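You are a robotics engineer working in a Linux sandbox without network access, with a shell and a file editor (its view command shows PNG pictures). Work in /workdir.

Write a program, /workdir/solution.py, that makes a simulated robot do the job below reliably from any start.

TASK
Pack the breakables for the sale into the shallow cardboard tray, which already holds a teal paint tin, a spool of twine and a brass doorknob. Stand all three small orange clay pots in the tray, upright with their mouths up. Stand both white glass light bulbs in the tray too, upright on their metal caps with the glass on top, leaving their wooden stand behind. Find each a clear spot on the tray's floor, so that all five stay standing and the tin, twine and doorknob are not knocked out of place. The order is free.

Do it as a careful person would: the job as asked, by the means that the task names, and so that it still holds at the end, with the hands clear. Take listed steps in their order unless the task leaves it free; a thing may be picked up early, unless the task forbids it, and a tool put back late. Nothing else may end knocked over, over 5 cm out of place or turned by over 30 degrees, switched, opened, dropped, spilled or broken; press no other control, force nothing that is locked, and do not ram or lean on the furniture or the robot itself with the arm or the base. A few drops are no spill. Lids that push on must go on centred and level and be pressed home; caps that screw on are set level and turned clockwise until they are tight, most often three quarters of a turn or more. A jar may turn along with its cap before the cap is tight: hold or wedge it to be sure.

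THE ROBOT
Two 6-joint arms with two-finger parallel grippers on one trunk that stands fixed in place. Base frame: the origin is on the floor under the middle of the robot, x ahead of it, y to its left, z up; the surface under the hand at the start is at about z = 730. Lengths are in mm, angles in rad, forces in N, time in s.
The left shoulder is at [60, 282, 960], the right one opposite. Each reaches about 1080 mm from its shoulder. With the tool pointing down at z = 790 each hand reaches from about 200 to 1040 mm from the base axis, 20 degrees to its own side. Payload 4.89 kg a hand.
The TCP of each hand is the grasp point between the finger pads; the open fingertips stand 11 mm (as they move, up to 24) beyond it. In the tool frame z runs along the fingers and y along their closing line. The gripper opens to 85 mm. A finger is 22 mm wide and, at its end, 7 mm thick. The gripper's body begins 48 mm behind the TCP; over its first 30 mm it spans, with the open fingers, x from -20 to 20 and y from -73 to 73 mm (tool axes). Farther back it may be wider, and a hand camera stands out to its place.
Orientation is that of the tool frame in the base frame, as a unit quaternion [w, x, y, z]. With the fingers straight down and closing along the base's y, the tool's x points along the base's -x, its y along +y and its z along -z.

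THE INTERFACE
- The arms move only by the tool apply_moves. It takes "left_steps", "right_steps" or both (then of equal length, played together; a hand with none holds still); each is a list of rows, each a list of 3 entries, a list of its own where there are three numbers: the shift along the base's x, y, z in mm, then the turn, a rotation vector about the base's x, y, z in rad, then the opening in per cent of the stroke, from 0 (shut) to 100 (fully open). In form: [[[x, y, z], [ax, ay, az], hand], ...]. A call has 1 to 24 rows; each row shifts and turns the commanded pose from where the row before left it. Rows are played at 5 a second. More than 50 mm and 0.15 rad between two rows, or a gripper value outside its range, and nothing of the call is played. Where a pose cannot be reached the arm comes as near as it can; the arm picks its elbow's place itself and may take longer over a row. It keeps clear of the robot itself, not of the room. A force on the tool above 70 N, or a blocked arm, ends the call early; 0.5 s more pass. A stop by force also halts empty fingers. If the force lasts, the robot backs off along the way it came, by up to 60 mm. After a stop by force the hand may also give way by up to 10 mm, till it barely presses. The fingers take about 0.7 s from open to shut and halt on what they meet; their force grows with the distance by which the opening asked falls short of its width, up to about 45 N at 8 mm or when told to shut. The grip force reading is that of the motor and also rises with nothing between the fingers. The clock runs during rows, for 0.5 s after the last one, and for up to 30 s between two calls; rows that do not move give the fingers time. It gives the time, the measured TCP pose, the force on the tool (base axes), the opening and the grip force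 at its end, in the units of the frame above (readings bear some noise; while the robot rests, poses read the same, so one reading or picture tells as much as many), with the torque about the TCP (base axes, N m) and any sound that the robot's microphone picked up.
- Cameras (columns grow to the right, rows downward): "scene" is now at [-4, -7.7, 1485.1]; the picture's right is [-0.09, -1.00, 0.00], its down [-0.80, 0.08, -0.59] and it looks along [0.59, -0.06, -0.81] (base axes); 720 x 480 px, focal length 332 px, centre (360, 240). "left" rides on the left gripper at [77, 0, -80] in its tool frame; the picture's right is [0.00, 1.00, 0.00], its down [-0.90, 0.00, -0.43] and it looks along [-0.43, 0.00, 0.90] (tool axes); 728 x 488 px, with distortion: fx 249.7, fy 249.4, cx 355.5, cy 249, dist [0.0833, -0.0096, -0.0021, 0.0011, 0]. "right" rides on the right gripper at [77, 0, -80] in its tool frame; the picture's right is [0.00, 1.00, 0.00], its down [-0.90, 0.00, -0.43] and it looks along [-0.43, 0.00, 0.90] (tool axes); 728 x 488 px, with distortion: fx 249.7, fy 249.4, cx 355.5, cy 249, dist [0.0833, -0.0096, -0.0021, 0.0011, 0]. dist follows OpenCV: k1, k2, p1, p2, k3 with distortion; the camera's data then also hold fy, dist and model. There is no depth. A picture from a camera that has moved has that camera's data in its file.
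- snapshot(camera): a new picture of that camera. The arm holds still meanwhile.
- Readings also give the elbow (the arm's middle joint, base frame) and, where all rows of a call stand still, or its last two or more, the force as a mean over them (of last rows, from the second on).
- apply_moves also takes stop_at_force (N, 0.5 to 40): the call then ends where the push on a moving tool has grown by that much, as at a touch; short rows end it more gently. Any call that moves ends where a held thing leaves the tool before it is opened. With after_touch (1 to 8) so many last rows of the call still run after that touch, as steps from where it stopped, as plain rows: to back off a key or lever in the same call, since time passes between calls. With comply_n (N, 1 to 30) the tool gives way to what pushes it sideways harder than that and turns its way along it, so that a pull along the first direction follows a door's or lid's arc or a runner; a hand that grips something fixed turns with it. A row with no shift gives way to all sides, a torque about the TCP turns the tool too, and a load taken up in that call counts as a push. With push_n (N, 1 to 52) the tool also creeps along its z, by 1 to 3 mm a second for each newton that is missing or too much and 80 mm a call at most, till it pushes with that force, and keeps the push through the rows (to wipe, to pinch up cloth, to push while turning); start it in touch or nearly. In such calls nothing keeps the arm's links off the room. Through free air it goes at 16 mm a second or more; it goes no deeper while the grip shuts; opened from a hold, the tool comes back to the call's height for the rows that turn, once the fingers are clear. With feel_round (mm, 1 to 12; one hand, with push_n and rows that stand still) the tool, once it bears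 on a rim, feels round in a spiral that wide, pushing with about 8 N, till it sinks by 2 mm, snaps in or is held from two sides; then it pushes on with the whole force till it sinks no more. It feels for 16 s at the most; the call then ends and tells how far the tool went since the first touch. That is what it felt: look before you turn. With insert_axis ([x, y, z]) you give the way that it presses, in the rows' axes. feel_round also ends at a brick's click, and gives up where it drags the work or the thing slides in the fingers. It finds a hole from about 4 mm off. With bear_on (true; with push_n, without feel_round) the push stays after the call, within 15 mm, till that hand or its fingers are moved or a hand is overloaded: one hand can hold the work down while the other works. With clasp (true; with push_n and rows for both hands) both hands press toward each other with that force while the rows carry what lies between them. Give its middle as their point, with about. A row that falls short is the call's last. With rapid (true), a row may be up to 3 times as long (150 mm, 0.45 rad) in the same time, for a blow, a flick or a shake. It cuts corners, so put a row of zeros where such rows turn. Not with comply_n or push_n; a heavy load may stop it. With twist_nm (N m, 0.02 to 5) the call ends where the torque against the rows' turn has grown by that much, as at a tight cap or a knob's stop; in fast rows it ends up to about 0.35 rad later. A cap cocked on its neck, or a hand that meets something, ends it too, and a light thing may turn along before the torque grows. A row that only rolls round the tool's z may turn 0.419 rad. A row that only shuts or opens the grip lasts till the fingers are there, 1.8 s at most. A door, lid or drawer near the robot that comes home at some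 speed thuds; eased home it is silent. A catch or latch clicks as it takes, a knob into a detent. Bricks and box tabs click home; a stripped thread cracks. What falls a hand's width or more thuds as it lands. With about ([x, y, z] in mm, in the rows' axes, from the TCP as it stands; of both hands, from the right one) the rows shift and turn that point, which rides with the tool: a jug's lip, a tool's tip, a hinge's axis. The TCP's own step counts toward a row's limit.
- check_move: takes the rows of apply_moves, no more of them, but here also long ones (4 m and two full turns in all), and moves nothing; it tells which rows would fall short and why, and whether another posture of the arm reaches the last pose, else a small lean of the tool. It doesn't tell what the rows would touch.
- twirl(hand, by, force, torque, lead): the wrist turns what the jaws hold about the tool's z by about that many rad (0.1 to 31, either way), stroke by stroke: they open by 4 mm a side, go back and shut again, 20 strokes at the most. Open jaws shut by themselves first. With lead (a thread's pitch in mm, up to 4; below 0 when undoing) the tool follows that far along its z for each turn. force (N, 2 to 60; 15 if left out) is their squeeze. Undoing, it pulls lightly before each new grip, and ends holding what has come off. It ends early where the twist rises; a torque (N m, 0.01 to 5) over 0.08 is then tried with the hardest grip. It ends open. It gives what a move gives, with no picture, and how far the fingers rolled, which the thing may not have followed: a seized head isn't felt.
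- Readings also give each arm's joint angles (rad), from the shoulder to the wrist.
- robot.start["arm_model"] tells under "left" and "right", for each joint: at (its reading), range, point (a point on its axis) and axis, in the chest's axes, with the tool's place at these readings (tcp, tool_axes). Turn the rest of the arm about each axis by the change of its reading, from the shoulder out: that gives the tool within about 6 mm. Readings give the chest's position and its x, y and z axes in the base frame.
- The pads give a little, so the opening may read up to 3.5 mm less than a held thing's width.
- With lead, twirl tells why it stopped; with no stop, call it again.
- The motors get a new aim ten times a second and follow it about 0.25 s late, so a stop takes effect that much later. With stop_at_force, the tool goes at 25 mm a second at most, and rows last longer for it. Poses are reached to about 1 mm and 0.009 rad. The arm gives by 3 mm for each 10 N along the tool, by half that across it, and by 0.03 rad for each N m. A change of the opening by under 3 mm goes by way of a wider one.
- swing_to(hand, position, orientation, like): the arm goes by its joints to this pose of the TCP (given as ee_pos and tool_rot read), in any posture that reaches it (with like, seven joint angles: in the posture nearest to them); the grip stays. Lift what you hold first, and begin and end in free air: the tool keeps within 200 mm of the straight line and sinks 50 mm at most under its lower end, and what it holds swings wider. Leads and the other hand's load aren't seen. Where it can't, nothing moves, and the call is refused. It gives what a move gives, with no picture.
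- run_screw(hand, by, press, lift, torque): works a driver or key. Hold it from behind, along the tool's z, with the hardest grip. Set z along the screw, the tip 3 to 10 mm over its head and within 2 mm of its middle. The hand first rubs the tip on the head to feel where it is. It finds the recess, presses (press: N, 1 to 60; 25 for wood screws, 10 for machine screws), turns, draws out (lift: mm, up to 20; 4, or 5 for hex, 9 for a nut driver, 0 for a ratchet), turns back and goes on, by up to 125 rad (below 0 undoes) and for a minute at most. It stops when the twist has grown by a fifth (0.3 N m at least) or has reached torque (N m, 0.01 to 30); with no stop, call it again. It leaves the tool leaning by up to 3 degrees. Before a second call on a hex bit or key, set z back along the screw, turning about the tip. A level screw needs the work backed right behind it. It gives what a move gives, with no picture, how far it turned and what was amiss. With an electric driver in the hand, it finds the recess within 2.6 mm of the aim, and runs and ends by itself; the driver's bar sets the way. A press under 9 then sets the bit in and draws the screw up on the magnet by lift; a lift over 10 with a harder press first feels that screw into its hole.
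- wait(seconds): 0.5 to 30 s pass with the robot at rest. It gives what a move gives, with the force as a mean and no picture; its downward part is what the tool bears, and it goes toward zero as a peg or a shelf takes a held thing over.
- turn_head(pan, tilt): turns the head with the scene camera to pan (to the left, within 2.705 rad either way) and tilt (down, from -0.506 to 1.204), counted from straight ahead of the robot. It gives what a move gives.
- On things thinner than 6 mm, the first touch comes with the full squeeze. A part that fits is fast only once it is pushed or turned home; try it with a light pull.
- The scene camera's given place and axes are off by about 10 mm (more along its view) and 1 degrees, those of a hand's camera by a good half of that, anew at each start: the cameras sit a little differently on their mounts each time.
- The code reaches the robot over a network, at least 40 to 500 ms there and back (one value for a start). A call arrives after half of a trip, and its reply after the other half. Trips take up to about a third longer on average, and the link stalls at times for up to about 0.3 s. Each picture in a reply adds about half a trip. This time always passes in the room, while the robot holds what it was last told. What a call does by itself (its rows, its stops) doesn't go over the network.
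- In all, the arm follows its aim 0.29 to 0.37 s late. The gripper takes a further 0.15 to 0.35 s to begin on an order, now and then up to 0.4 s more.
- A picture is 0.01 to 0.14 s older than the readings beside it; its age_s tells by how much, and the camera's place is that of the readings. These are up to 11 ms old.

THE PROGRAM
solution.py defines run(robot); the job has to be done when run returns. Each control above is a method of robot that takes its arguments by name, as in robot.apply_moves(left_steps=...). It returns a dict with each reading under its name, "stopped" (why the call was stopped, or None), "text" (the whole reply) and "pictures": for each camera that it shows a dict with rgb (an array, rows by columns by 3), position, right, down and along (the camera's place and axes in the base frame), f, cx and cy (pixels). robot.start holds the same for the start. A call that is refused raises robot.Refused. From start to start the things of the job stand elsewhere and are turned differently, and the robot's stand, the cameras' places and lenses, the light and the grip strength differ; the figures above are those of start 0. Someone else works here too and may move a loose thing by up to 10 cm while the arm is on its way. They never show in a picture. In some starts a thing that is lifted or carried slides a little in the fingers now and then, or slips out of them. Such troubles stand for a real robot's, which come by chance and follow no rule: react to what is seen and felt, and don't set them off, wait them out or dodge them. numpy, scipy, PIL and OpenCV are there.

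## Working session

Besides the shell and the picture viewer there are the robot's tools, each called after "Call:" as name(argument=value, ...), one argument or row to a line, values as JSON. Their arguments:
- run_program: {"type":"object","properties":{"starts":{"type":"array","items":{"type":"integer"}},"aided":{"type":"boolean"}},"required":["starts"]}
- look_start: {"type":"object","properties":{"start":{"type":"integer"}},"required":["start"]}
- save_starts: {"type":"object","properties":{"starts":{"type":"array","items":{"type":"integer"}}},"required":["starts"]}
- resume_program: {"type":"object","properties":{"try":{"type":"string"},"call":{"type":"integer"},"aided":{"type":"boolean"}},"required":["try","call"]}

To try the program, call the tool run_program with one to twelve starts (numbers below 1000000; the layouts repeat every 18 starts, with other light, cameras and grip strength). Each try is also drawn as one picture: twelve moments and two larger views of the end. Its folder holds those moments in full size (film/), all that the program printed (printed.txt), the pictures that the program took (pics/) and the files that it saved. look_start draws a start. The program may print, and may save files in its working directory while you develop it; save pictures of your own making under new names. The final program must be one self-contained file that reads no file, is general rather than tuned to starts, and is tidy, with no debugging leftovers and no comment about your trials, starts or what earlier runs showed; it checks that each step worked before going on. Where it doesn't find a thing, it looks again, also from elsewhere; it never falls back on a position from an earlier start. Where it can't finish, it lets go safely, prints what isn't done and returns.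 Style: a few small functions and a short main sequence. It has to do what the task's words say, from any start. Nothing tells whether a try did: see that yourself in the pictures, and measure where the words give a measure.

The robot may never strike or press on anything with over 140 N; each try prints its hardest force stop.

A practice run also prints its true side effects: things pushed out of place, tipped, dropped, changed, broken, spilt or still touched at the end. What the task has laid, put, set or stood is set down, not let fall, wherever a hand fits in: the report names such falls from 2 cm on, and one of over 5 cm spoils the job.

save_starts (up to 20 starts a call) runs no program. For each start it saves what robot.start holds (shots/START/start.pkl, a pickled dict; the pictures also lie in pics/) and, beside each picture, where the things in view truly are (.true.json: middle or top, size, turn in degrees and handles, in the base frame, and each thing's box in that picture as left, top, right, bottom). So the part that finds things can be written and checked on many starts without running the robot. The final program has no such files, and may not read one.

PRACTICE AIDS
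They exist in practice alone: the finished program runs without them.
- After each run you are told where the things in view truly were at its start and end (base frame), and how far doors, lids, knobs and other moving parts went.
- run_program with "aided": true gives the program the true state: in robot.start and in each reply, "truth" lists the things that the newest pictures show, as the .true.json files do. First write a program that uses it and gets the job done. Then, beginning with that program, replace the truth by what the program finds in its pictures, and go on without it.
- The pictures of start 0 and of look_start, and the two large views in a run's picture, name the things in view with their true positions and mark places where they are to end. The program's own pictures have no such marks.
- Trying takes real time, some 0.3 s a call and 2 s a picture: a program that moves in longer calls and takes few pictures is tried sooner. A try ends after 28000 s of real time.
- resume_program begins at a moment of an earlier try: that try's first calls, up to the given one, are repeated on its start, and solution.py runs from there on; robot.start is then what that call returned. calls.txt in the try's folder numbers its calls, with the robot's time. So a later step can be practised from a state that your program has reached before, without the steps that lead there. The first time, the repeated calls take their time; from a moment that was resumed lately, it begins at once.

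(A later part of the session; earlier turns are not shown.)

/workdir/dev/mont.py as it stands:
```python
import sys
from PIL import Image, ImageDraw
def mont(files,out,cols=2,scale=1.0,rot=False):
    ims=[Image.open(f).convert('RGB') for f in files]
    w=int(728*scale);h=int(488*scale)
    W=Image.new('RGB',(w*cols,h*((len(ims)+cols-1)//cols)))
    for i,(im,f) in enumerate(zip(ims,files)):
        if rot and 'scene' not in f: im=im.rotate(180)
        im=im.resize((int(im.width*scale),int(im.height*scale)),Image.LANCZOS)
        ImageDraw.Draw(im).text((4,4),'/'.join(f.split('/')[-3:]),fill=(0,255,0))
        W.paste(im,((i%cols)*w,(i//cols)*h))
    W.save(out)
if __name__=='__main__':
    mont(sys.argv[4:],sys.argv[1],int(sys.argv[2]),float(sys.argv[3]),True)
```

Call:
run_program(
  starts=[7009,7010,7011,7012,7013,7014,7015,7016,7017,7036],
)

```text
start 7009: the program ran to its end; ended at 322 s after 151 calls; force stops 0; side effects: none; picture: runs/044_start7009/film.png
truly, at the start (base frame, mm): clay pot middle [363.0, -564.0, 765.0], turned 91.0 degrees; cob tray top [475.0, -50.0, 734.0], turned -90.0 degrees; clay pot middle [376.0, 358.0, 765.0], turned 146.0 degrees; clay pot middle [543.0, 231.0, 765.0], turned 118.0 degrees; light bulb middle [900.0, 70.0, 788.0], turned -90.0 degrees; light bulb middle [900.0, -10.0, 788.0], turned -90.0 degrees; enamel tin middle [543.0, -175.0, 783.0], turned 180.0 degrees; twine spool middle [400.0, -185.0, 764.0], turned 180.0 degrees; brass doorknob middle [467.0, -190.0, 764.0], turned 180.0 degrees; right screw middle [720.0, 275.0, 806.0], slid to 0.0 (shut 0.0, open 24.0); sale ticket middle [650.0, 120.0, 731.0], turned -92.0 degrees; screw block middle [720.0, 330.0, 760.0], turned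 -90.0 degrees; left screw middle [720.0, 385.0, 806.0], slid to 0.0 (shut 0.0, open 24.0); cob tray middle [475.0, -50.0, 757.0], turned -90.0 degrees; long screwdriver middle [659.0, -61.0, 742.0], turned -85.0 degrees; chair leg middle [625.0, -390.0, 750.0], turned -90.0 degrees
truly, at the end (base frame, mm): clay pot middle [466.0, -112.0, 769.0], turned -149.0 degrees; cob tray top [475.0, -50.0, 734.0], turned -90.0 degrees; clay pot middle [417.0, -23.0, 769.0], turned 107.0 degrees; clay pot middle [444.0, 70.0, 769.0], turned 88.0 degrees; light bulb middle [540.0, 48.0, 784.0], turned -80.0 degrees; light bulb middle [536.0, -40.0, 784.0], turned -60.0 degrees; enamel tin middle [543.0, -175.0, 783.0], turned 180.0 degrees; twine spool middle [400.0, -185.0, 764.0], turned 180.0 degrees; brass doorknob middle [467.0, -190.0, 764.0], turned 180.0 degrees; chair leg middle [625.0, -390.0, 750.0], turned -90.0 degrees; left screw middle [720.0, 385.0, 806.0], slid to 0.0 (shut 0.0, open 24.0); sold stamp middle [640.0, 620.0, 769.0], turned -100.0 degrees; cash box key middle [674.0, 710.0, 838.0], turned 180.0 degrees; earth strap middle [670.0, -600.0, 737.0], turned -95.0 degrees; cash box lock middle [674.0, 710.0, 820.0], turned to 0.0 degrees (shut 0.0, open 90.0); chair rail middle [710.0, -391.0, 742.0], turned 176.0 degrees
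truly, parts that move: right screw slides from 0 (shut) to 24 (open) mm: 0 at the start, 0 to 0 on the way, 0 at the end; left screw slides from 0 (shut) to 24 (open) mm: 0 at the start, 0 to 0 on the way, 0 at the end; cash box lock turns from 0 (shut) to 90 (open) degrees: 0 at the start, 0 to 0 on the way, 0 at the end; spring scale pan slides from 0 (shut) to 24 (open) mm: 0.1 at the start, 0.1 to 0.1 on the way, 0.1 at the end; cell tester probe slides from 0 (shut) to 22 (open) mm: -0 at the start, -0 to -0 on the way, -0 at the end; bulb tester test key slides from 0 (shut) to 4 (open) mm: -0 at the start, -0 to -0 on the way, -0 at the end
Done: 3 of 3 pots seen standing in the tray.
Done: 2 of 2 bulbs seen standing in the tray.

start 7010: the program ran to its end; ended at 288 s after 151 calls; force stops 0; side effects: none; picture: runs/044_start7010/film.png
truly, at the start (base frame, mm): clay pot middle [527.0, -375.0, 765.0], turned 78.0 degrees; cob tray top [475.0, 0.0, 734.0], turned -90.0 degrees; clay pot middle [407.0, 389.0, 765.0], turned 27.0 degrees; clay pot middle [480.0, 522.0, 765.0], turned -24.0 degrees; light bulb middle [900.0, 120.0, 788.0], turned -90.0 degrees; light bulb middle [900.0, 40.0, 788.0], turned -90.0 degrees; enamel tin middle [543.0, -125.0, 783.0], turned 180.0 degrees; twine spool middle [400.0, -135.0, 764.0], turned 180.0 degrees; brass doorknob middle [467.0, -140.0, 764.0], turned 180.0 degrees; right screw middle [720.0, 325.0, 806.0], slid to 0.0 (shut 0.0, open 24.0); left screw middle [720.0, 435.0, 806.0], slid to 0.0 (shut 0.0, open 24.0); chair leg middle [625.0, -340.0, 750.0], turned -90.0 degrees; long screwdriver middle [659.0, -11.0, 742.0], turned -85.0 degrees; screw block middle [720.0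, 380.0, 760.0], turned -90.0 degrees; chair rail middle [710.0, -341.0, 742.0], turned 176.0 degrees; cob tray middle [475.0, 0.0, 757.0], turned -90.0 degrees
truly, at the end (base frame, mm): clay pot middle [466.0, -62.0, 769.0], turned 167.0 degrees; cob tray top [475.0, 0.0, 734.0], turned -90.0 degrees; clay pot middle [439.0, 122.0, 769.0], turned -33.0 degrees; clay pot middle [417.0, 25.0, 769.0], turned -84.0 degrees; light bulb middle [539.0, 106.0, 784.0], turned -80.0 degrees; light bulb middle [535.0, 15.0, 784.0], turned -130.0 degrees; enamel tin middle [543.0, -125.0, 783.0], turned 180.0 degrees; twine spool middle [400.0, -135.0, 764.0], turned 180.0 degrees; brass doorknob middle [467.0, -140.0, 764.0], turned 180.0 degrees; left screw middle [720.0, 435.0, 806.0], slid to 0.0 (shut 0.0, open 24.0); chair leg middle [625.0, -340.0, 750.0], turned -90.0 degrees; earth strap middle [670.0, -550.0, 737.0], turned -95.0 degrees; right screw middle [720.0, 325.0, 806.0], slid to 0.0 (shut 0.0, open 24.0); sold stamp middle [640.0, 670.0, 769.0], turned -100.0 degrees; screw block middle [720.0, 380.0, 760.0], turned -90.0 degrees; chair rail middle [710.0, -341.0, 742.0], turned 176.0 degrees
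truly, parts that move: right screw slides from 0 (shut) to 24 (open) mm: 0 at the start, 0 to 0 on the way, 0 at the end; left screw slides from 0 (shut) to 24 (open) mm: 0 at the start, 0 to 0 on the way, 0 at the end; cash box lock turns from 0 (shut) to 90 (open) degrees: 0 at the start, 0 to 0 on the way, 0 at the end; cell tester probe slides from 0 (shut) to 22 (open) mm: -0 at the start, -0 to -0 on the way, -0 at the end; bulb tester test key slides from 0 (shut) to 4 (open) mm: -0 at the start, -0 to -0 on the way, -0 at the end; spring scale pan slides from 0 (shut) to 24 (open) mm: 0.1 at the start, 0.1 to 0.1 on the way, 0.1 at the end
Done: 3 of 3 pots seen standing in the tray.
Done: 2 of 2 bulbs seen standing in the tray.

start 7011: the program ran to its end; ended at 274 s after 151 calls; force stops 0; side effects: none; picture: runs/044_start7011/film.png
truly, at the start (base frame, mm): clay pot middle [525.0, -343.0, 765.0], turned -48.0 degrees; cob tray top [475.0, -50.0, 734.0], turned -90.0 degrees; clay pot middle [391.0, 291.0, 765.0], turned 147.0 degrees; clay pot middle [534.0, 373.0, 765.0], turned -49.0 degrees; light bulb middle [900.0, 70.0, 788.0], turned -90.0 degrees; light bulb middle [900.0, -10.0, 788.0], turned -90.0 degrees; enamel tin middle [543.0, -175.0, 783.0], turned 180.0 degrees; twine spool middle [400.0, -185.0, 764.0], turned 180.0 degrees; brass doorknob middle [467.0, -190.0, 764.0], turned 180.0 degrees; left screw middle [720.0, 385.0, 806.0], slid to 0.0 (shut 0.0, open 24.0); right screw middle [720.0, 275.0, 806.0], slid to 0.0 (shut 0.0, open 24.0); screw block middle [720.0, 330.0, 760.0], turned -90.0 degrees; dead battery box middle [760.0, 540.0, 767.0], turned -90.0 degrees; sold stamp middle [640.0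, 620.0, 769.0], turned -100.0 degrees; chair leg middle [625.0, -390.0, 750.0], turned -90.0 degrees; cob tray middle [475.0, -50.0, 757.0], turned -90.0 degrees
truly, at the end (base frame, mm): clay pot middle [465.0, -113.0, 769.0], turned 42.0 degrees; cob tray top [475.0, -50.0, 734.0], turned -90.0 degrees; clay pot middle [439.0, 71.0, 769.0], turned 107.0 degrees; clay pot middle [414.0, -26.0, 769.0], turned -89.0 degrees; light bulb middle [540.0, 53.0, 784.0], turned -80.0 degrees; light bulb middle [535.0, -37.0, 784.0], turned -60.0 degrees; enamel tin middle [543.0, -175.0, 783.0], turned 180.0 degrees; twine spool middle [400.0, -185.0, 764.0], turned 180.0 degrees; brass doorknob middle [467.0, -190.0, 764.0], turned 180.0 degrees; chair leg middle [625.0, -390.0, 750.0], turned -90.0 degrees; left screw middle [720.0, 385.0, 806.0], slid to 0.0 (shut 0.0, open 24.0); sold stamp middle [640.0, 620.0, 769.0], turned -100.0 degrees; cash box key middle [674.0, 710.0, 838.0], turned 180.0 degrees; cash box lock middle [674.0, 710.0, 820.0], turned to 0.0 degrees (shut 0.0, open 90.0); earth strap middle [670.0, -600.0, 737.0], turned -95.0 degrees; chair rail middle [710.0, -391.0, 742.0], turned 176.0 degrees
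truly, parts that move: left screw slides from 0 (shut) to 24 (open) mm: 0 at the start, 0 to 0 on the way, 0 at the end; right screw slides from 0 (shut) to 24 (open) mm: 0 at the start, 0 to 0 on the way, 0 at the end; spring scale pan slides from 0 (shut) to 24 (open) mm: 0.1 at the start, 0.1 to 0.1 on the way, 0.1 at the end; cell tester probe slides from 0 (shut) to 22 (open) mm: -0 at the start, -0 to -0 on the way, -0 at the end; bulb tester test key slides from 0 (shut) to 4 (open) mm: -0 at the start, -0 to -0 on the way, -0 at the end; cash box lock turns from 0 (shut) to 90 (open) degrees: 0 at the start, 0 to 0 on the way, 0 at the end
Done: 3 of 3 pots seen standing in the tray.
Done: 2 of 2 bulbs seen standing in the tray.

start 7012: the program ran to its end; ended at 325 s after 151 calls; force stops 0; side effects: none; picture: runs/044_start7012/film.png
truly, at the start (base frame, mm): clay pot middle [412.0, -548.0, 765.0], turned -149.0 degrees; cob tray top [525.0, -100.0, 734.0], turned -90.0 degrees; clay pot middle [403.0, 348.0, 765.0], turned -173.0 degrees; clay pot middle [575.0, 150.0, 765.0], turned 98.0 degrees; light bulb middle [950.0, 20.0, 788.0], turned -90.0 degrees; light bulb middle [950.0, -60.0, 788.0], turned -90.0 degrees; enamel tin middle [593.0, -225.0, 783.0], turned 180.0 degrees; twine spool middle [450.0, -235.0, 764.0], turned -180.0 degrees; brass doorknob middle [517.0, -240.0, 764.0], turned -180.0 degrees; right screw middle [770.0, 225.0, 806.0], slid to 0.0 (shut 0.0, open 24.0); left screw middle [770.0, 335.0, 806.0], slid to 0.0 (shut 0.0, open 24.0); screw block middle [770.0, 280.0, 760.0], turned -90.0 degrees; cob tray middle [525.0, -100.0, 757.0], turned -90.0 degrees; chair leg middle [675.0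, -440.0, 750.0], turned -90.0 degrees; chair rail middle [760.0, -441.0, 742.0], turned 176.0 degrees; long screwdriver middle [709.0, -111.0, 742.0], turned -85.0 degrees
truly, at the end (base frame, mm): clay pot middle [514.0, -158.0, 769.0], turned -29.0 degrees; cob tray top [525.0, -100.0, 734.0], turned -90.0 degrees; clay pot middle [468.0, -71.0, 769.0], turned 147.0 degrees; clay pot middle [492.0, 22.0, 769.0], turned 57.0 degrees; light bulb middle [590.0, 1.0, 784.0], turned -94.0 degrees; light bulb middle [585.0, -91.0, 784.0], turned -90.0 degrees; enamel tin middle [593.0, -225.0, 783.0], turned -180.0 degrees; twine spool middle [450.0, -235.0, 764.0], turned -180.0 degrees; brass doorknob middle [517.0, -240.0, 764.0], turned -180.0 degrees; chair leg middle [675.0, -440.0, 750.0], turned -90.0 degrees; sold stamp middle [690.0, 570.0, 769.0], turned -100.0 degrees; chair rail middle [760.0, -441.0, 742.0], turned 176.0 degrees; earth strap middle [720.0, -650.0, 737.0], turned -95.0 degrees; dead battery box middle [810.0, 490.0, 767.0], turned -90.0 degrees; cash box handle middle [746.0, 750.0, 822.0], turned to -0.0 degrees (shut 0.0, open 90.0); screw block middle [770.0, 280.0, 760.0], turned -90.0 degrees
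truly, parts that move: right screw slides from 0 (shut) to 24 (open) mm: 0 at the start, 0 to 0 on the way, 0 at the end; left screw slides from 0 (shut) to 24 (open) mm: 0 at the start, 0 to 0 on the way, 0 at the end; cash box lock turns from 0 (shut) to 90 (open) degrees: 0 at the start, 0 to 0 on the way, 0 at the end; spring scale pan slides from 0 (shut) to 24 (open) mm: 0.1 at the start, 0.1 to 0.1 on the way, 0.1 at the end; cell tester probe slides from 0 (shut) to 22 (open) mm: -0 at the start, -0 to -0 on the way, -0 at the end; bulb tester test key slides from 0 (shut) to 4 (open) mm: -0 at the start, -0 to -0 on the way, -0 at the end; cash box handle turns from 0 (shut) to 90 (open) degrees: -0 at the start, -0 to -0 on the way, -0 at the end
Done: 3 of 3 pots seen standing in the tray.
Done: 2 of 2 bulbs seen standing in the tray.

start 7013: the program ran to its end; ended at 289 s after 153 calls; force stops 0; side effects: none; picture: runs/044_start7013/film.png
truly, at the start (base frame, mm): clay pot middle [393.0, -410.0, 765.0], turned 100.0 degrees; cob tray top [475.0, -100.0, 734.0], turned -90.0 degrees; clay pot middle [389.0, 278.0, 765.0], turned 34.0 degrees; clay pot middle [434.0, 412.0, 765.0], turned -160.0 degrees; light bulb middle [900.0, 20.0, 788.0], turned -90.0 degrees; light bulb middle [900.0, -60.0, 788.0], turned -90.0 degrees; enamel tin middle [543.0, -225.0, 783.0], turned 180.0 degrees; twine spool middle [400.0, -235.0, 764.0], turned 180.0 degrees; brass doorknob middle [467.0, -240.0, 764.0], turned 180.0 degrees; right screw middle [720.0, 225.0, 806.0], slid to 0.0 (shut 0.0, open 24.0); chair rail middle [710.0, -441.0, 742.0], turned 176.0 degrees; chair leg middle [625.0, -440.0, 750.0], turned -90.0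 degrees; left screw middle [720.0, 335.0, 806.0], slid to 0.0 (shut 0.0, open 24.0); iron weight middle [900.0, -300.0, 764.0], turned -90.0 degrees; long screwdriver middle [659.0, -111.0, 742.0], turned -85.0 degrees; iron weight middle [900.0, -230.0, 759.0], turned -90.0 degrees
truly, at the end (base frame, mm): clay pot middle [465.0, -159.0, 769.0], turned -160.0 degrees; cob tray top [475.0, -100.0, 734.0], turned -90.0 degrees; clay pot middle [442.0, 21.0, 769.0], turned -2.0 degrees; clay pot middle [413.0, -74.0, 769.0], turned 161.0 degrees; light bulb middle [540.0, 4.0, 784.0], turned -90.0 degrees; light bulb middle [534.0, -87.0, 784.0], turned -80.0 degrees; enamel tin middle [543.0, -225.0, 783.0], turned 180.0 degrees; twine spool middle [400.0, -235.0, 764.0], turned 180.0 degrees; brass doorknob middle [467.0, -240.0, 764.0], turned 180.0 degrees; chair leg middle [625.0, -440.0, 750.0], turned -90.0 degrees; cash box key middle [674.0, 660.0, 838.0], turned 180.0 degrees; sold stamp middle [640.0, 570.0, 769.0], turned -100.0 degrees; cash box lock middle [674.0, 660.0, 820.0], turned to 0.0 degrees (shut 0.0, open 90.0); left screw middle [720.0, 335.0, 806.0], slid to 0.0 (shut 0.0, open 24.0); chair rail middle [710.0, -441.0, 742.0], turned 176.0 degrees; earth strap middle [670.0, -650.0, 737.0], turned -95.0 degrees
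truly, parts that move: right screw slides from 0 (shut) to 24 (open) mm: 0 at the start, 0 to 0 on the way, 0 at the end; left screw slides from 0 (shut) to 24 (open) mm: 0 at the start, 0 to 0 on the way, 0 at the end; cash box lock turns from 0 (shut) to 90 (open) degrees: 0 at the start, 0 to 0 on the way, 0 at the end; spring scale pan slides from 0 (shut) to 24 (open) mm: 0.1 at the start, 0.1 to 0.1 on the way, 0.1 at the end; cell tester probe slides from 0 (shut) to 22 (open) mm: -0 at the start, -0 to -0 on the way, -0 at the end; bulb tester test key slides from 0 (shut) to 4 (open) mm: -0 at the start, -0 to -0 on the way, -0 at the end
Done: 3 of 3 pots seen standing in the tray.
Done: 2 of 2 bulbs seen standing in the tray.

start 7014: the program ran to its end; ended at 279 s after 150 calls; force stops 0; side effects: none; picture: runs/044_start7014/film.png
truly, at the start (base frame, mm): clay pot middle [367.0, -411.0, 765.0], turned -64.0 degrees; cob tray top [475.0, -100.0, 734.0], turned -90.0 degrees; clay pot middle [365.0, 273.0, 765.0], turned -77.0 degrees; clay pot middle [591.0, 468.0, 765.0], turned 66.0 degrees; light bulb middle [900.0, 20.0, 788.0], turned -90.0 degrees; light bulb middle [900.0, -60.0, 788.0], turned -90.0 degrees; enamel tin middle [543.0, -225.0, 783.0], turned 180.0 degrees; twine spool middle [400.0, -235.0, 764.0], turned 180.0 degrees; brass doorknob middle [467.0, -240.0, 764.0], turned 180.0 degrees; long screwdriver middle [659.0, -111.0, 742.0], turned -85.0 degrees; cob tray middle [475.0, -100.0, 757.0], turned -90.0 degrees; right screw middle [720.0, 225.0, 806.0], slid to 0.0 (shut 0.0, open 24.0); left screw middle [720.0, 335.0, 806.0], slid to 0.0 (shut 0.0, open 24.0); chair leg middle [625.0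, -440.0, 750.0], turned -90.0 degrees; screw block middle [720.0, 280.0, 760.0], turned -90.0 degrees; sale ticket middle [650.0, 70.0, 731.0], turned -92.0 degrees
truly, at the end (base frame, mm): clay pot middle [464.0, -156.0, 769.0], turned 28.0 degrees; cob tray top [475.0, -100.0, 734.0], turned -90.0 degrees; clay pot middle [441.0, 25.0, 769.0], turned -118.0 degrees; clay pot middle [416.0, -72.0, 769.0], turned 6.0 degrees; light bulb middle [540.0, 4.0, 784.0], turned -90.0 degrees; light bulb middle [537.0, -84.0, 784.0], turned -80.0 degrees; enamel tin middle [543.0, -225.0, 783.0], turned 180.0 degrees; twine spool middle [400.0, -235.0, 764.0], turned 180.0 degrees; brass doorknob middle [467.0, -240.0, 764.0], turned 180.0 degrees; chair leg middle [625.0, -440.0, 750.0], turned -90.0 degrees; cash box key middle [674.0, 660.0, 838.0], turned 180.0 degrees; sold stamp middle [640.0, 570.0, 769.0], turned -100.0 degrees; cash box lock middle [674.0, 660.0, 820.0], turned to 0.0 degrees (shut 0.0, open 90.0); left screw middle [720.0, 335.0, 806.0], slid to 0.0 (shut 0.0, open 24.0); chair rail middle [710.0, -441.0, 742.0], turned 176.0 degrees; earth strap middle [670.0, -650.0, 737.0], turned -95.0 degrees
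truly, parts that move: right screw slides from 0 (shut) to 24 (open) mm: 0 at the start, 0 to 0 on the way, 0 at the end; left screw slides from 0 (shut) to 24 (open) mm: 0 at the start, 0 to 0 on the way, 0 at the end; cash box lock turns from 0 (shut) to 90 (open) degrees: 0 at the start, 0 to 0 on the way, 0 at the end; spring scale pan slides from 0 (shut) to 24 (open) mm: 0.1 at the start, 0.1 to 0.1 on the way, 0.1 at the end; cell tester probe slides from 0 (shut) to 22 (open) mm: -0 at the start, -0 to -0 on the way, -0 at the end; bulb tester test key slides from 0 (shut) to 4 (open) mm: -0 at the start, -0 to -0 on the way, -0 at the end
Done: 3 of 3 pots seen standing in the tray.
Done: 2 of 2 bulbs seen standing in the tray.

start 7015: the program ran to its end; ended at 325 s after 153 calls; force stops 0; side effects: none; picture: runs/044_start7015/film.png
truly, at the start (base frame, mm): clay pot middle [444.0, -510.0, 765.0], turned 168.0 degrees; cob tray top [425.0, -50.0, 734.0], turned -90.0 degrees; clay pot middle [425.0, 302.0, 765.0], turned 46.0 degrees; clay pot middle [461.0, 545.0, 765.0], turned -24.0 degrees; light bulb middle [850.0, 70.0, 788.0], turned -90.0 degrees; light bulb middle [850.0, -10.0, 788.0], turned -90.0 degrees; enamel tin middle [493.0, -175.0, 783.0], turned 180.0 degrees; twine spool middle [350.0, -185.0, 764.0], turned 180.0 degrees; brass doorknob middle [417.0, -190.0, 764.0], turned 180.0 degrees; right screw middle [670.0, 275.0, 806.0], slid to 0.0 (shut 0.0, open 24.0); left screw middle [670.0, 385.0, 806.0], slid to 0.0 (shut 0.0, open 24.0); screw block middle [670.0, 330.0, 760.0], turned -90.0 degrees; chair leg middle [575.0, -390.0, 750.0], turned -90.0 degrees; torch battery middle [844.0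, 300.0, 760.0], turned -84.0 degrees; chair rail middle [660.0, -391.0, 742.0], turned 176.0 degrees; torch battery middle [846.0, 235.0, 760.0], turned -115.0 degrees
truly, at the end (base frame, mm): clay pot middle [416.0, -110.0, 769.0], turned -80.0 degrees; cob tray top [425.0, -50.0, 734.0], turned -90.0 degrees; clay pot middle [391.0, 72.0, 769.0], turned -3.0 degrees; clay pot middle [367.0, -27.0, 769.0], turned -63.0 degrees; light bulb middle [487.0, 55.0, 784.0], turned -90.0 degrees; light bulb middle [485.0, -39.0, 784.0], turned -80.0 degrees; enamel tin middle [493.0, -175.0, 783.0], turned 180.0 degrees; twine spool middle [350.0, -185.0, 764.0], turned 180.0 degrees; brass doorknob middle [417.0, -190.0, 764.0], turned 180.0 degrees; chair leg middle [575.0, -390.0, 750.0], turned -90.0 degrees; left screw middle [670.0, 385.0, 806.0], slid to 0.0 (shut 0.0, open 24.0); sold stamp middle [590.0, 620.0, 769.0], turned -100.0 degrees; cash box key middle [624.0, 710.0, 838.0], turned 180.0 degrees; cash box lock middle [624.0, 710.0, 820.0], turned to 0.0 degrees (shut 0.0, open 90.0); earth strap middle [620.0, -600.0, 737.0], turned -95.0 degrees; chair rail middle [660.0, -391.0, 742.0], turned 176.0 degrees
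truly, parts that move: right screw slides from 0 (shut) to 24 (open) mm: 0 at the start, 0 to 0 on the way, 0 at the end; left screw slides from 0 (shut) to 24 (open) mm: 0 at the start, 0 to 0 on the way, 0 at the end; cash box lock turns from 0 (shut) to 90 (open) degrees: 0 at the start, 0 to 0 on the way, 0 at the end; spring scale pan slides from 0 (shut) to 24 (open) mm: 0.1 at the start, 0.1 to 0.1 on the way, 0.1 at the end; cash box handle turns from 0 (shut) to 90 (open) degrees: -0 at the start, -0 to -0 on the way, -0 at the end; cell tester probe slides from 0 (shut) to 22 (open) mm: -0 at the start, -0 to -0 on the way, -0 at the end; bulb tester test key slides from 0 (shut) to 4 (open) mm: -0 at the start, -0 to -0 on the way, -0 at the end
Done: 3 of 3 pots seen standing in the tray.
Done: 2 of 2 bulbs seen standing in the tray.

start 7016: the program ran to its end; ended at 383 s after 174 calls; force stops 0; side effects: none; picture: runs/044_start7016/film.png
truly, at the start (base frame, mm): clay pot middle [504.0, -442.0, 765.0], turned -151.0 degrees; cob tray top [525.0, 0.0, 734.0], turned -90.0 degrees; clay pot middle [446.0, 383.0, 765.0], turned 93.0 degrees; clay pot middle [584.0, 539.0, 765.0], turned -79.0 degrees; light bulb middle [950.0, 120.0, 788.0], turned -90.0 degrees; light bulb middle [950.0, 40.0, 788.0], turned -90.0 degrees; enamel tin middle [593.0, -125.0, 783.0], turned 180.0 degrees; twine spool middle [450.0, -135.0, 764.0], turned 180.0 degrees; brass doorknob middle [517.0, -140.0, 764.0], turned 180.0 degrees; left screw middle [770.0, 435.0, 806.0], slid to 0.0 (shut 0.0, open 24.0); right screw middle [770.0, 325.0, 806.0], slid to 0.0 (shut 0.0, open 24.0); screw block middle [770.0, 380.0, 760.0], turned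 -90.0 degrees; dead battery box middle [810.0, 590.0, 767.0], turned -90.0 degrees; sale ticket middle [700.0, 170.0, 731.0], turned -92.0 degrees; torch battery middle [945.0, 350.0, 760.0], turned -84.0 degrees; earth strap middle [720.0, -550.0, 737.0], turned -95.0 degrees
truly, at the end (base frame, mm): clay pot middle [515.0, -60.0, 769.0], turned -51.0 degrees; cob tray top [525.0, 0.0, 734.0], turned -90.0 degrees; clay pot middle [491.0, 120.0, 769.0], turned 19.0 degrees; clay pot middle [470.0, 24.0, 769.0], turned -160.0 degrees; light bulb middle [588.0, 102.0, 784.0], turned -80.0 degrees; light bulb middle [586.0, 12.0, 784.0], turned -130.0 degrees; enamel tin middle [593.0, -125.0, 783.0], turned 180.0 degrees; twine spool middle [450.0, -135.0, 764.0], turned 180.0 degrees; brass doorknob middle [517.0, -140.0, 764.0], turned 180.0 degrees; chair leg middle [675.0, -340.0, 750.0], turned -90.0 degrees; left screw middle [770.0, 435.0, 806.0], slid to 0.0 (shut 0.0, open 24.0); earth strap middle [720.0, -550.0, 737.0], turned -95.0 degrees; sold stamp middle [690.0, 670.0, 769.0], turned -100.0 degrees; right screw middle [770.0, 325.0, 806.0], slid to 0.0 (shut 0.0, open 24.0); screw block middle [770.0, 380.0, 760.0], turned -90.0 degrees; chair rail middle [760.0, -341.0, 742.0], turned 176.0 degrees
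truly, parts that move: left screw slides from 0 (shut) to 24 (open) mm: 0 at the start, 0 to 0 on the way, 0 at the end; right screw slides from 0 (shut) to 24 (open) mm: 0 at the start, 0 to 0 on the way, 0 at the end; spring scale pan slides from 0 (shut) to 24 (open) mm: 0.1 at the start, 0.1 to 0.1 on the way, 0.1 at the end; cash box lock turns from 0 (shut) to 90 (open) degrees: 0 at the start, 0 to 0 on the way, 0 at the end; cell tester probe slides from 0 (shut) to 22 (open) mm: -0 at the start, -0 to -0 on the way, -0 at the end; bulb tester test key slides from 0 (shut) to 4 (open) mm: -0 at the start, -0 to -0 on the way, -0 at the end
Done: 3 of 3 pots seen standing in the tray.
Done: 2 of 2 bulbs seen standing in the tray.

start 7017: the program ran to its end; ended at 172 s after 112 calls; force stops 0; side effects: claypot tipped; claypot was dropped, not set down; clay pot was let fall 9 cm into its place; picture: runs/044_start7017/film.png
truly, at the start (base frame, mm): clay pot middle [428.0, -357.0, 765.0], turned -6.0 degrees; cob tray top [525.0, -50.0, 734.0], turned -90.0 degrees; clay pot middle [429.0, 245.0, 765.0], turned -133.0 degrees; clay pot middle [452.0, 482.0, 765.0], turned -137.0 degrees; light bulb middle [950.0, 70.0, 788.0], turned -90.0 degrees; light bulb middle [950.0, -10.0, 788.0], turned -90.0 degrees; enamel tin middle [593.0, -175.0, 783.0], turned 180.0 degrees; twine spool middle [450.0, -185.0, 764.0], turned 180.0 degrees; brass doorknob middle [517.0, -190.0, 764.0], turned 180.0 degrees; right screw middle [770.0, 275.0, 806.0], slid to 0.0 (shut 0.0, open 24.0); sale ticket middle [700.0, 120.0, 731.0], turned -92.0 degrees; screw block middle [770.0, 330.0, 760.0], turned -90.0 degrees; long screwdriver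 middle [709.0, -61.0, 742.0], turned -85.0 degrees; cob tray middle [525.0, -50.0, 757.0], turned -90.0 degrees; chair leg middle [675.0, -390.0, 750.0], turned -90.0 degrees; chair rail middle [760.0, -391.0, 742.0], turned 176.0 degrees
truly, at the end (base frame, mm): clay pot middle [431.0, -273.0, 761.0], turned -10.0 degrees; cob tray top [525.0, -50.0, 734.0], turned -90.0 degrees; clay pot middle [429.0, 245.0, 765.0], turned -133.0 degrees; clay pot middle [452.0, 482.0, 765.0], turned -137.0 degrees; light bulb middle [950.0, 70.0, 788.0], turned -90.0 degrees; light bulb middle [950.0, -10.0, 788.0], turned -90.0 degrees; enamel tin middle [593.0, -175.0, 783.0], turned 180.0 degrees; twine spool middle [450.0, -185.0, 764.0], turned 180.0 degrees; brass doorknob middle [517.0, -190.0, 764.0], turned 180.0 degrees; sold stamp middle [690.0, 620.0, 769.0], turned -100.0 degrees; left screw middle [770.0, 385.0, 806.0], slid to 0.0 (shut 0.0, open 24.0); cash box key middle [724.0, 710.0, 838.0], turned 180.0 degrees; cob tray middle [525.0, -50.0, 757.0], turned -90.0 degrees; chair leg middle [675.0, -390.0, 750.0], turned -90.0 degrees; cash box lock middle [724.0, 710.0, 820.0], turned to 0.0 degrees (shut 0.0, open 90.0); right screw middle [770.0, 275.0, 806.0], slid to 0.0 (shut 0.0, open 24.0)
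truly, parts that move: right screw slides from 0 (shut) to 24 (open) mm: 0 at the start, 0 to 0 on the way, 0 at the end; left screw slides from 0 (shut) to 24 (open) mm: 0 at the start, 0 to 0 on the way, 0 at the end; spring scale pan slides from 0 (shut) to 24 (open) mm: 0.1 at the start, 0.1 to 0.1 on the way, 0.1 at the end; cash box lock turns from 0 (shut) to 90 (open) degrees: 0 at the start, 0 to 0 on the way, 0 at the end; driver trigger slides from 0 (shut) to 4 (open) mm: -0 at the start, -0 to -0 on the way, -0 at the end; glue gun switch turns from 0 (shut) to 50 (open) degrees: -0 at the start, -0 to -0 on the way, -0 at the end; glue gun trigger slides from 0 (shut) to 12 (open) mm: -0 at the start, -0 to -0 on the way, -0 at the end
Stopped: no way was found to take the pot to a clear spot
Not done: 0 of 3 pots seen standing in the tray.
Not done: 0 of 2 bulbs seen standing in the tray.

start 7036: the program ran to its end; ended at 326 s after 175 calls; force stops 0; side effects: none; picture: runs/044_start7036/film.png
truly, at the start (base frame, mm): clay pot middle [456.0, -432.0, 765.0], turned -106.0 degrees; cob tray top [575.0, -50.0, 734.0], turned -90.0 degrees; clay pot middle [461.0, 240.0, 765.0], turned 144.0 degrees; clay pot middle [597.0, 496.0, 765.0], turned -81.0 degrees; light bulb middle [1000.0, 70.0, 788.0], turned -90.0 degrees; light bulb middle [1000.0, -10.0, 788.0], turned -90.0 degrees; enamel tin middle [643.0, -175.0, 783.0], turned 180.0 degrees; twine spool middle [500.0, -185.0, 764.0], turned 180.0 degrees; brass doorknob middle [567.0, -190.0, 764.0], turned 180.0 degrees; chair leg middle [725.0, -390.0, 750.0], turned -90.0 degrees; cob tray middle [575.0, -50.0, 757.0], turned -90.0 degrees; chair rail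 middle [810.0, -391.0, 742.0], turned 176.0 degrees; right screw middle [820.0, 275.0, 806.0], slid to 0.0 (shut 0.0, open 24.0); left screw middle [820.0, 385.0, 806.0], slid to 0.0 (shut 0.0, open 24.0); long screwdriver middle [759.0, -61.0, 742.0], turned -85.0 degrees; screw block middle [820.0, 330.0, 760.0], turned -90.0 degrees
truly, at the end (base frame, mm): clay pot middle [565.0, -113.0, 769.0], turned -1.0 degrees; cob tray top [575.0, -50.0, 734.0], turned -90.0 degrees; clay pot middle [539.0, 71.0, 769.0], turned 104.0 degrees; clay pot middle [518.0, -26.0, 769.0], turned -141.0 degrees; light bulb middle [636.0, 52.0, 784.0], turned -80.0 degrees; light bulb middle [635.0, -37.0, 784.0], turned -90.0 degrees; enamel tin middle [643.0, -175.0, 783.0], turned 180.0 degrees; twine spool middle [500.0, -185.0, 764.0], turned 180.0 degrees; brass doorknob middle [567.0, -190.0, 764.0], turned 180.0 degrees; chair leg middle [725.0, -390.0, 750.0], turned -90.0 degrees; sold stamp middle [740.0, 620.0, 769.0], turned -100.0 degrees; earth strap middle [770.0, -600.0, 737.0], turned -95.0 degrees; chair rail middle [810.0, -391.0, 742.0], turned 176.0 degrees
truly, parts that move: right screw slides from 0 (shut) to 24 (open) mm: 0 at the start, 0 to 0 on the way, 0 at the end; left screw slides from 0 (shut) to 24 (open) mm: 0 at the start, 0 to 0 on the way, 0 at the end; cash box lock turns from 0 (shut) to 90 (open) degrees: 0 at the start, 0 to 0 on the way, 0 at the end; cell tester probe slides from 0 (shut) to 22 (open) mm: -0 at the start, -0 to -0 on the way, -0 at the end; bulb tester test key slides from 0 (shut) to 4 (open) mm: -0 at the start, -0 to -0 on the way, -0 at the end; spring scale pan slides from 0 (shut) to 24 (open) mm: 0.1 at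 the start, 0.1 to 0.1 on the way, 0.1 at the end
Done: 3 of 3 pots seen standing in the tray.
Done: 2 of 2 bulbs seen standing in the tray.
```

```bash
cd /workdir; python dev/audit.py 043 044; cmp solution.py dev/sol_v5.py && cmp solution.py runs/044_start7036/solution.py && echo clean
```

```text
runs/043_start7000 199 moves after each grasp look: [13, 12, 5, 9, 13, 12, 12] checks 21
runs/043_start7001 152 moves after each grasp look: [13, 13, 12, 13, 13] checks 15
runs/043_start7002 152 moves after each grasp look: [13, 12, 12, 13, 13] checks 15
runs/043_start7003 176 moves after each grasp look: [13, 5, 13, 13, 13, 13] checks 18
runs/043_start7004 180 moves after each grasp look: [13, 10, 12, 13, 13, 13] checks 18
runs/043_start7005 152 moves after each grasp look: [13, 13, 12, 13, 12] checks 15
runs/043_start7006 178 moves after each grasp look: [9, 13, 12, 13, 13, 12] checks 18
runs/043_start7007 175 moves after each grasp look: [5, 14, 12, 12, 13, 13] checks 18
runs/043_start7008 151 moves after each grasp look: [13, 12, 12, 13, 12] checks 15
runs/044_start7009 151 moves after each grasp look: [13, 12, 12, 13, 12] checks 15
runs/044_start7010 151 moves after each grasp look: [13, 12, 13, 12, 12] checks 15
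runs/044_start7011 151 moves after each grasp look: [13, 12, 12, 13, 12] checks 15
runs/044_start7012 151 moves after each grasp look: [13, 12, 12, 13, 12] checks 15
runs/044_start7013 153 moves after each grasp look: [14, 12, 12, 13, 13] checks 15
runs/044_start7014 150 moves after each grasp look: [13, 12, 12, 12, 12] checks 15
runs/044_start7015 153 moves after each grasp look: [13, 12, 13, 13, 13] checks 15
runs/044_start7016 174 moves after each grasp look: [13, 5, 13, 12, 13, 13] checks 18
runs/044_start7017 112 moves after each grasp look: [8] checks 3
runs/043_start7018 172 moves after each grasp look: [5, 13, 12, 12, 12, 12] checks 18
runs/044_start7036 175 moves after each grasp look: [5, 14, 13, 12, 13, 12] checks 18
clean
```

```bash
cd /workdir; d=runs/044_start7017; ls $d/pics/*.png | xargs -n1 basename | tr '\n' ' '; echo; tail -n +30 $d/calls.txt | tr '\n' ';'; python dev/mont.py /tmp/e.png 3 0.9 $(ls $d/pics/*.png | tail -n +15 | head -9)
```

```text
000_left.png 000_right.png 000_scene.png 003_left.png 007_left.png 010_left.png 014_right.png 018_right.png 021_right.png 023_scene.png 027_right.png 030_right.png 034_right.png 037_right.png 046_right.png 058_right.png 061_right.png 065_right.png 068_right.png 072_right.png 075_right.png 079_right.png 082_right.png 086_right.png 089_right.png 094_left.png 098_left.png 101_left.png 105_left.png 108_left.png 112_left.png 117_right.png 120_right.png 124_right.png 127_right.png 131_right.png 134_right.png 
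30 45.5 s apply_moves;31 45.6 s snapshot;32 47.7 s check_move;33 47.8 s check_move;34 47.9 s check_move;35 51.4 s apply_moves;36 56.7 s apply_moves;37 57.9 s apply_moves;38 58.0 s snapshot;39 61.9 s apply_moves;40 63.5 s apply_moves;41 65.5 s apply_moves;42 67.7 s apply_moves;43 69.2 s apply_moves;44 71.2 s apply_moves;45 73.0 s apply_moves;46 74.3 s apply_moves;47 74.4 s snapshot;48 76.4 s apply_moves;49 77.7 s apply_moves;50 77.8 s snapshot;51 81.3 s apply_moves;52 82.5 s apply_moves;53 82.6 s snapshot;54 84.7 s apply_moves;55 85.9 s apply_moves;56 86.0 s snapshot;57 91.5 s apply_moves;58 92.7 s apply_moves;59 92.9 s snapshot;60 94.9 s apply_moves;61 96.1 s apply_moves;62 96.3 s snapshot;63 99.8 s apply_moves;64 101.0 s apply_moves;65 101.2 s snapshot;66 103.2 s apply_moves;67 104.4 s apply_moves;68 104.6 s snapshot;69 107.4 s apply_moves;70 108.6 s apply_moves;71 108.7 s snapshot;72 110.8 s apply_moves;73 112.0 s apply_moves;74 112.1 s snapshot;75 117.3 s apply_moves;76 119.9 s apply_moves;77 121.1 s apply_moves;78 121.3 s snapshot;79 123.4 s apply_moves;80 124.6 s apply_moves;81 124.7 s snapshot;82 128.2 s apply_moves;83 129.4 s apply_moves;84 129.6 s snapshot;85 131.6 s apply_moves;86 132.8 s apply_moves;87 132.9 s snapshot;88 136.0 s apply_moves;89 137.2 s apply_moves;90 137.3 s snapshot;91 139.4 s apply_moves;92 140.6 s apply_moves;93 140.7 s snapshot;94 143.4 s apply_moves;95 146.2 s apply_moves;96 147.4 s apply_moves;97 147.5 s snapshot;98 149.6 s apply_moves;99 150.8 s apply_moves;100 150.9 s snapshot;101 155.6 s apply_moves;102 156.8 s apply_moves;103 156.9 s snapshot;104 159.0 s apply_moves;105 160.2 s apply_moves;106 160.3 s snapshot;107 167.6 s apply_moves;108 168.8 s apply_moves;109 168.9 s snapshot;110 171.0 s apply_moves;111 172.2 s apply_moves;112 172.4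 s snapshot;
```

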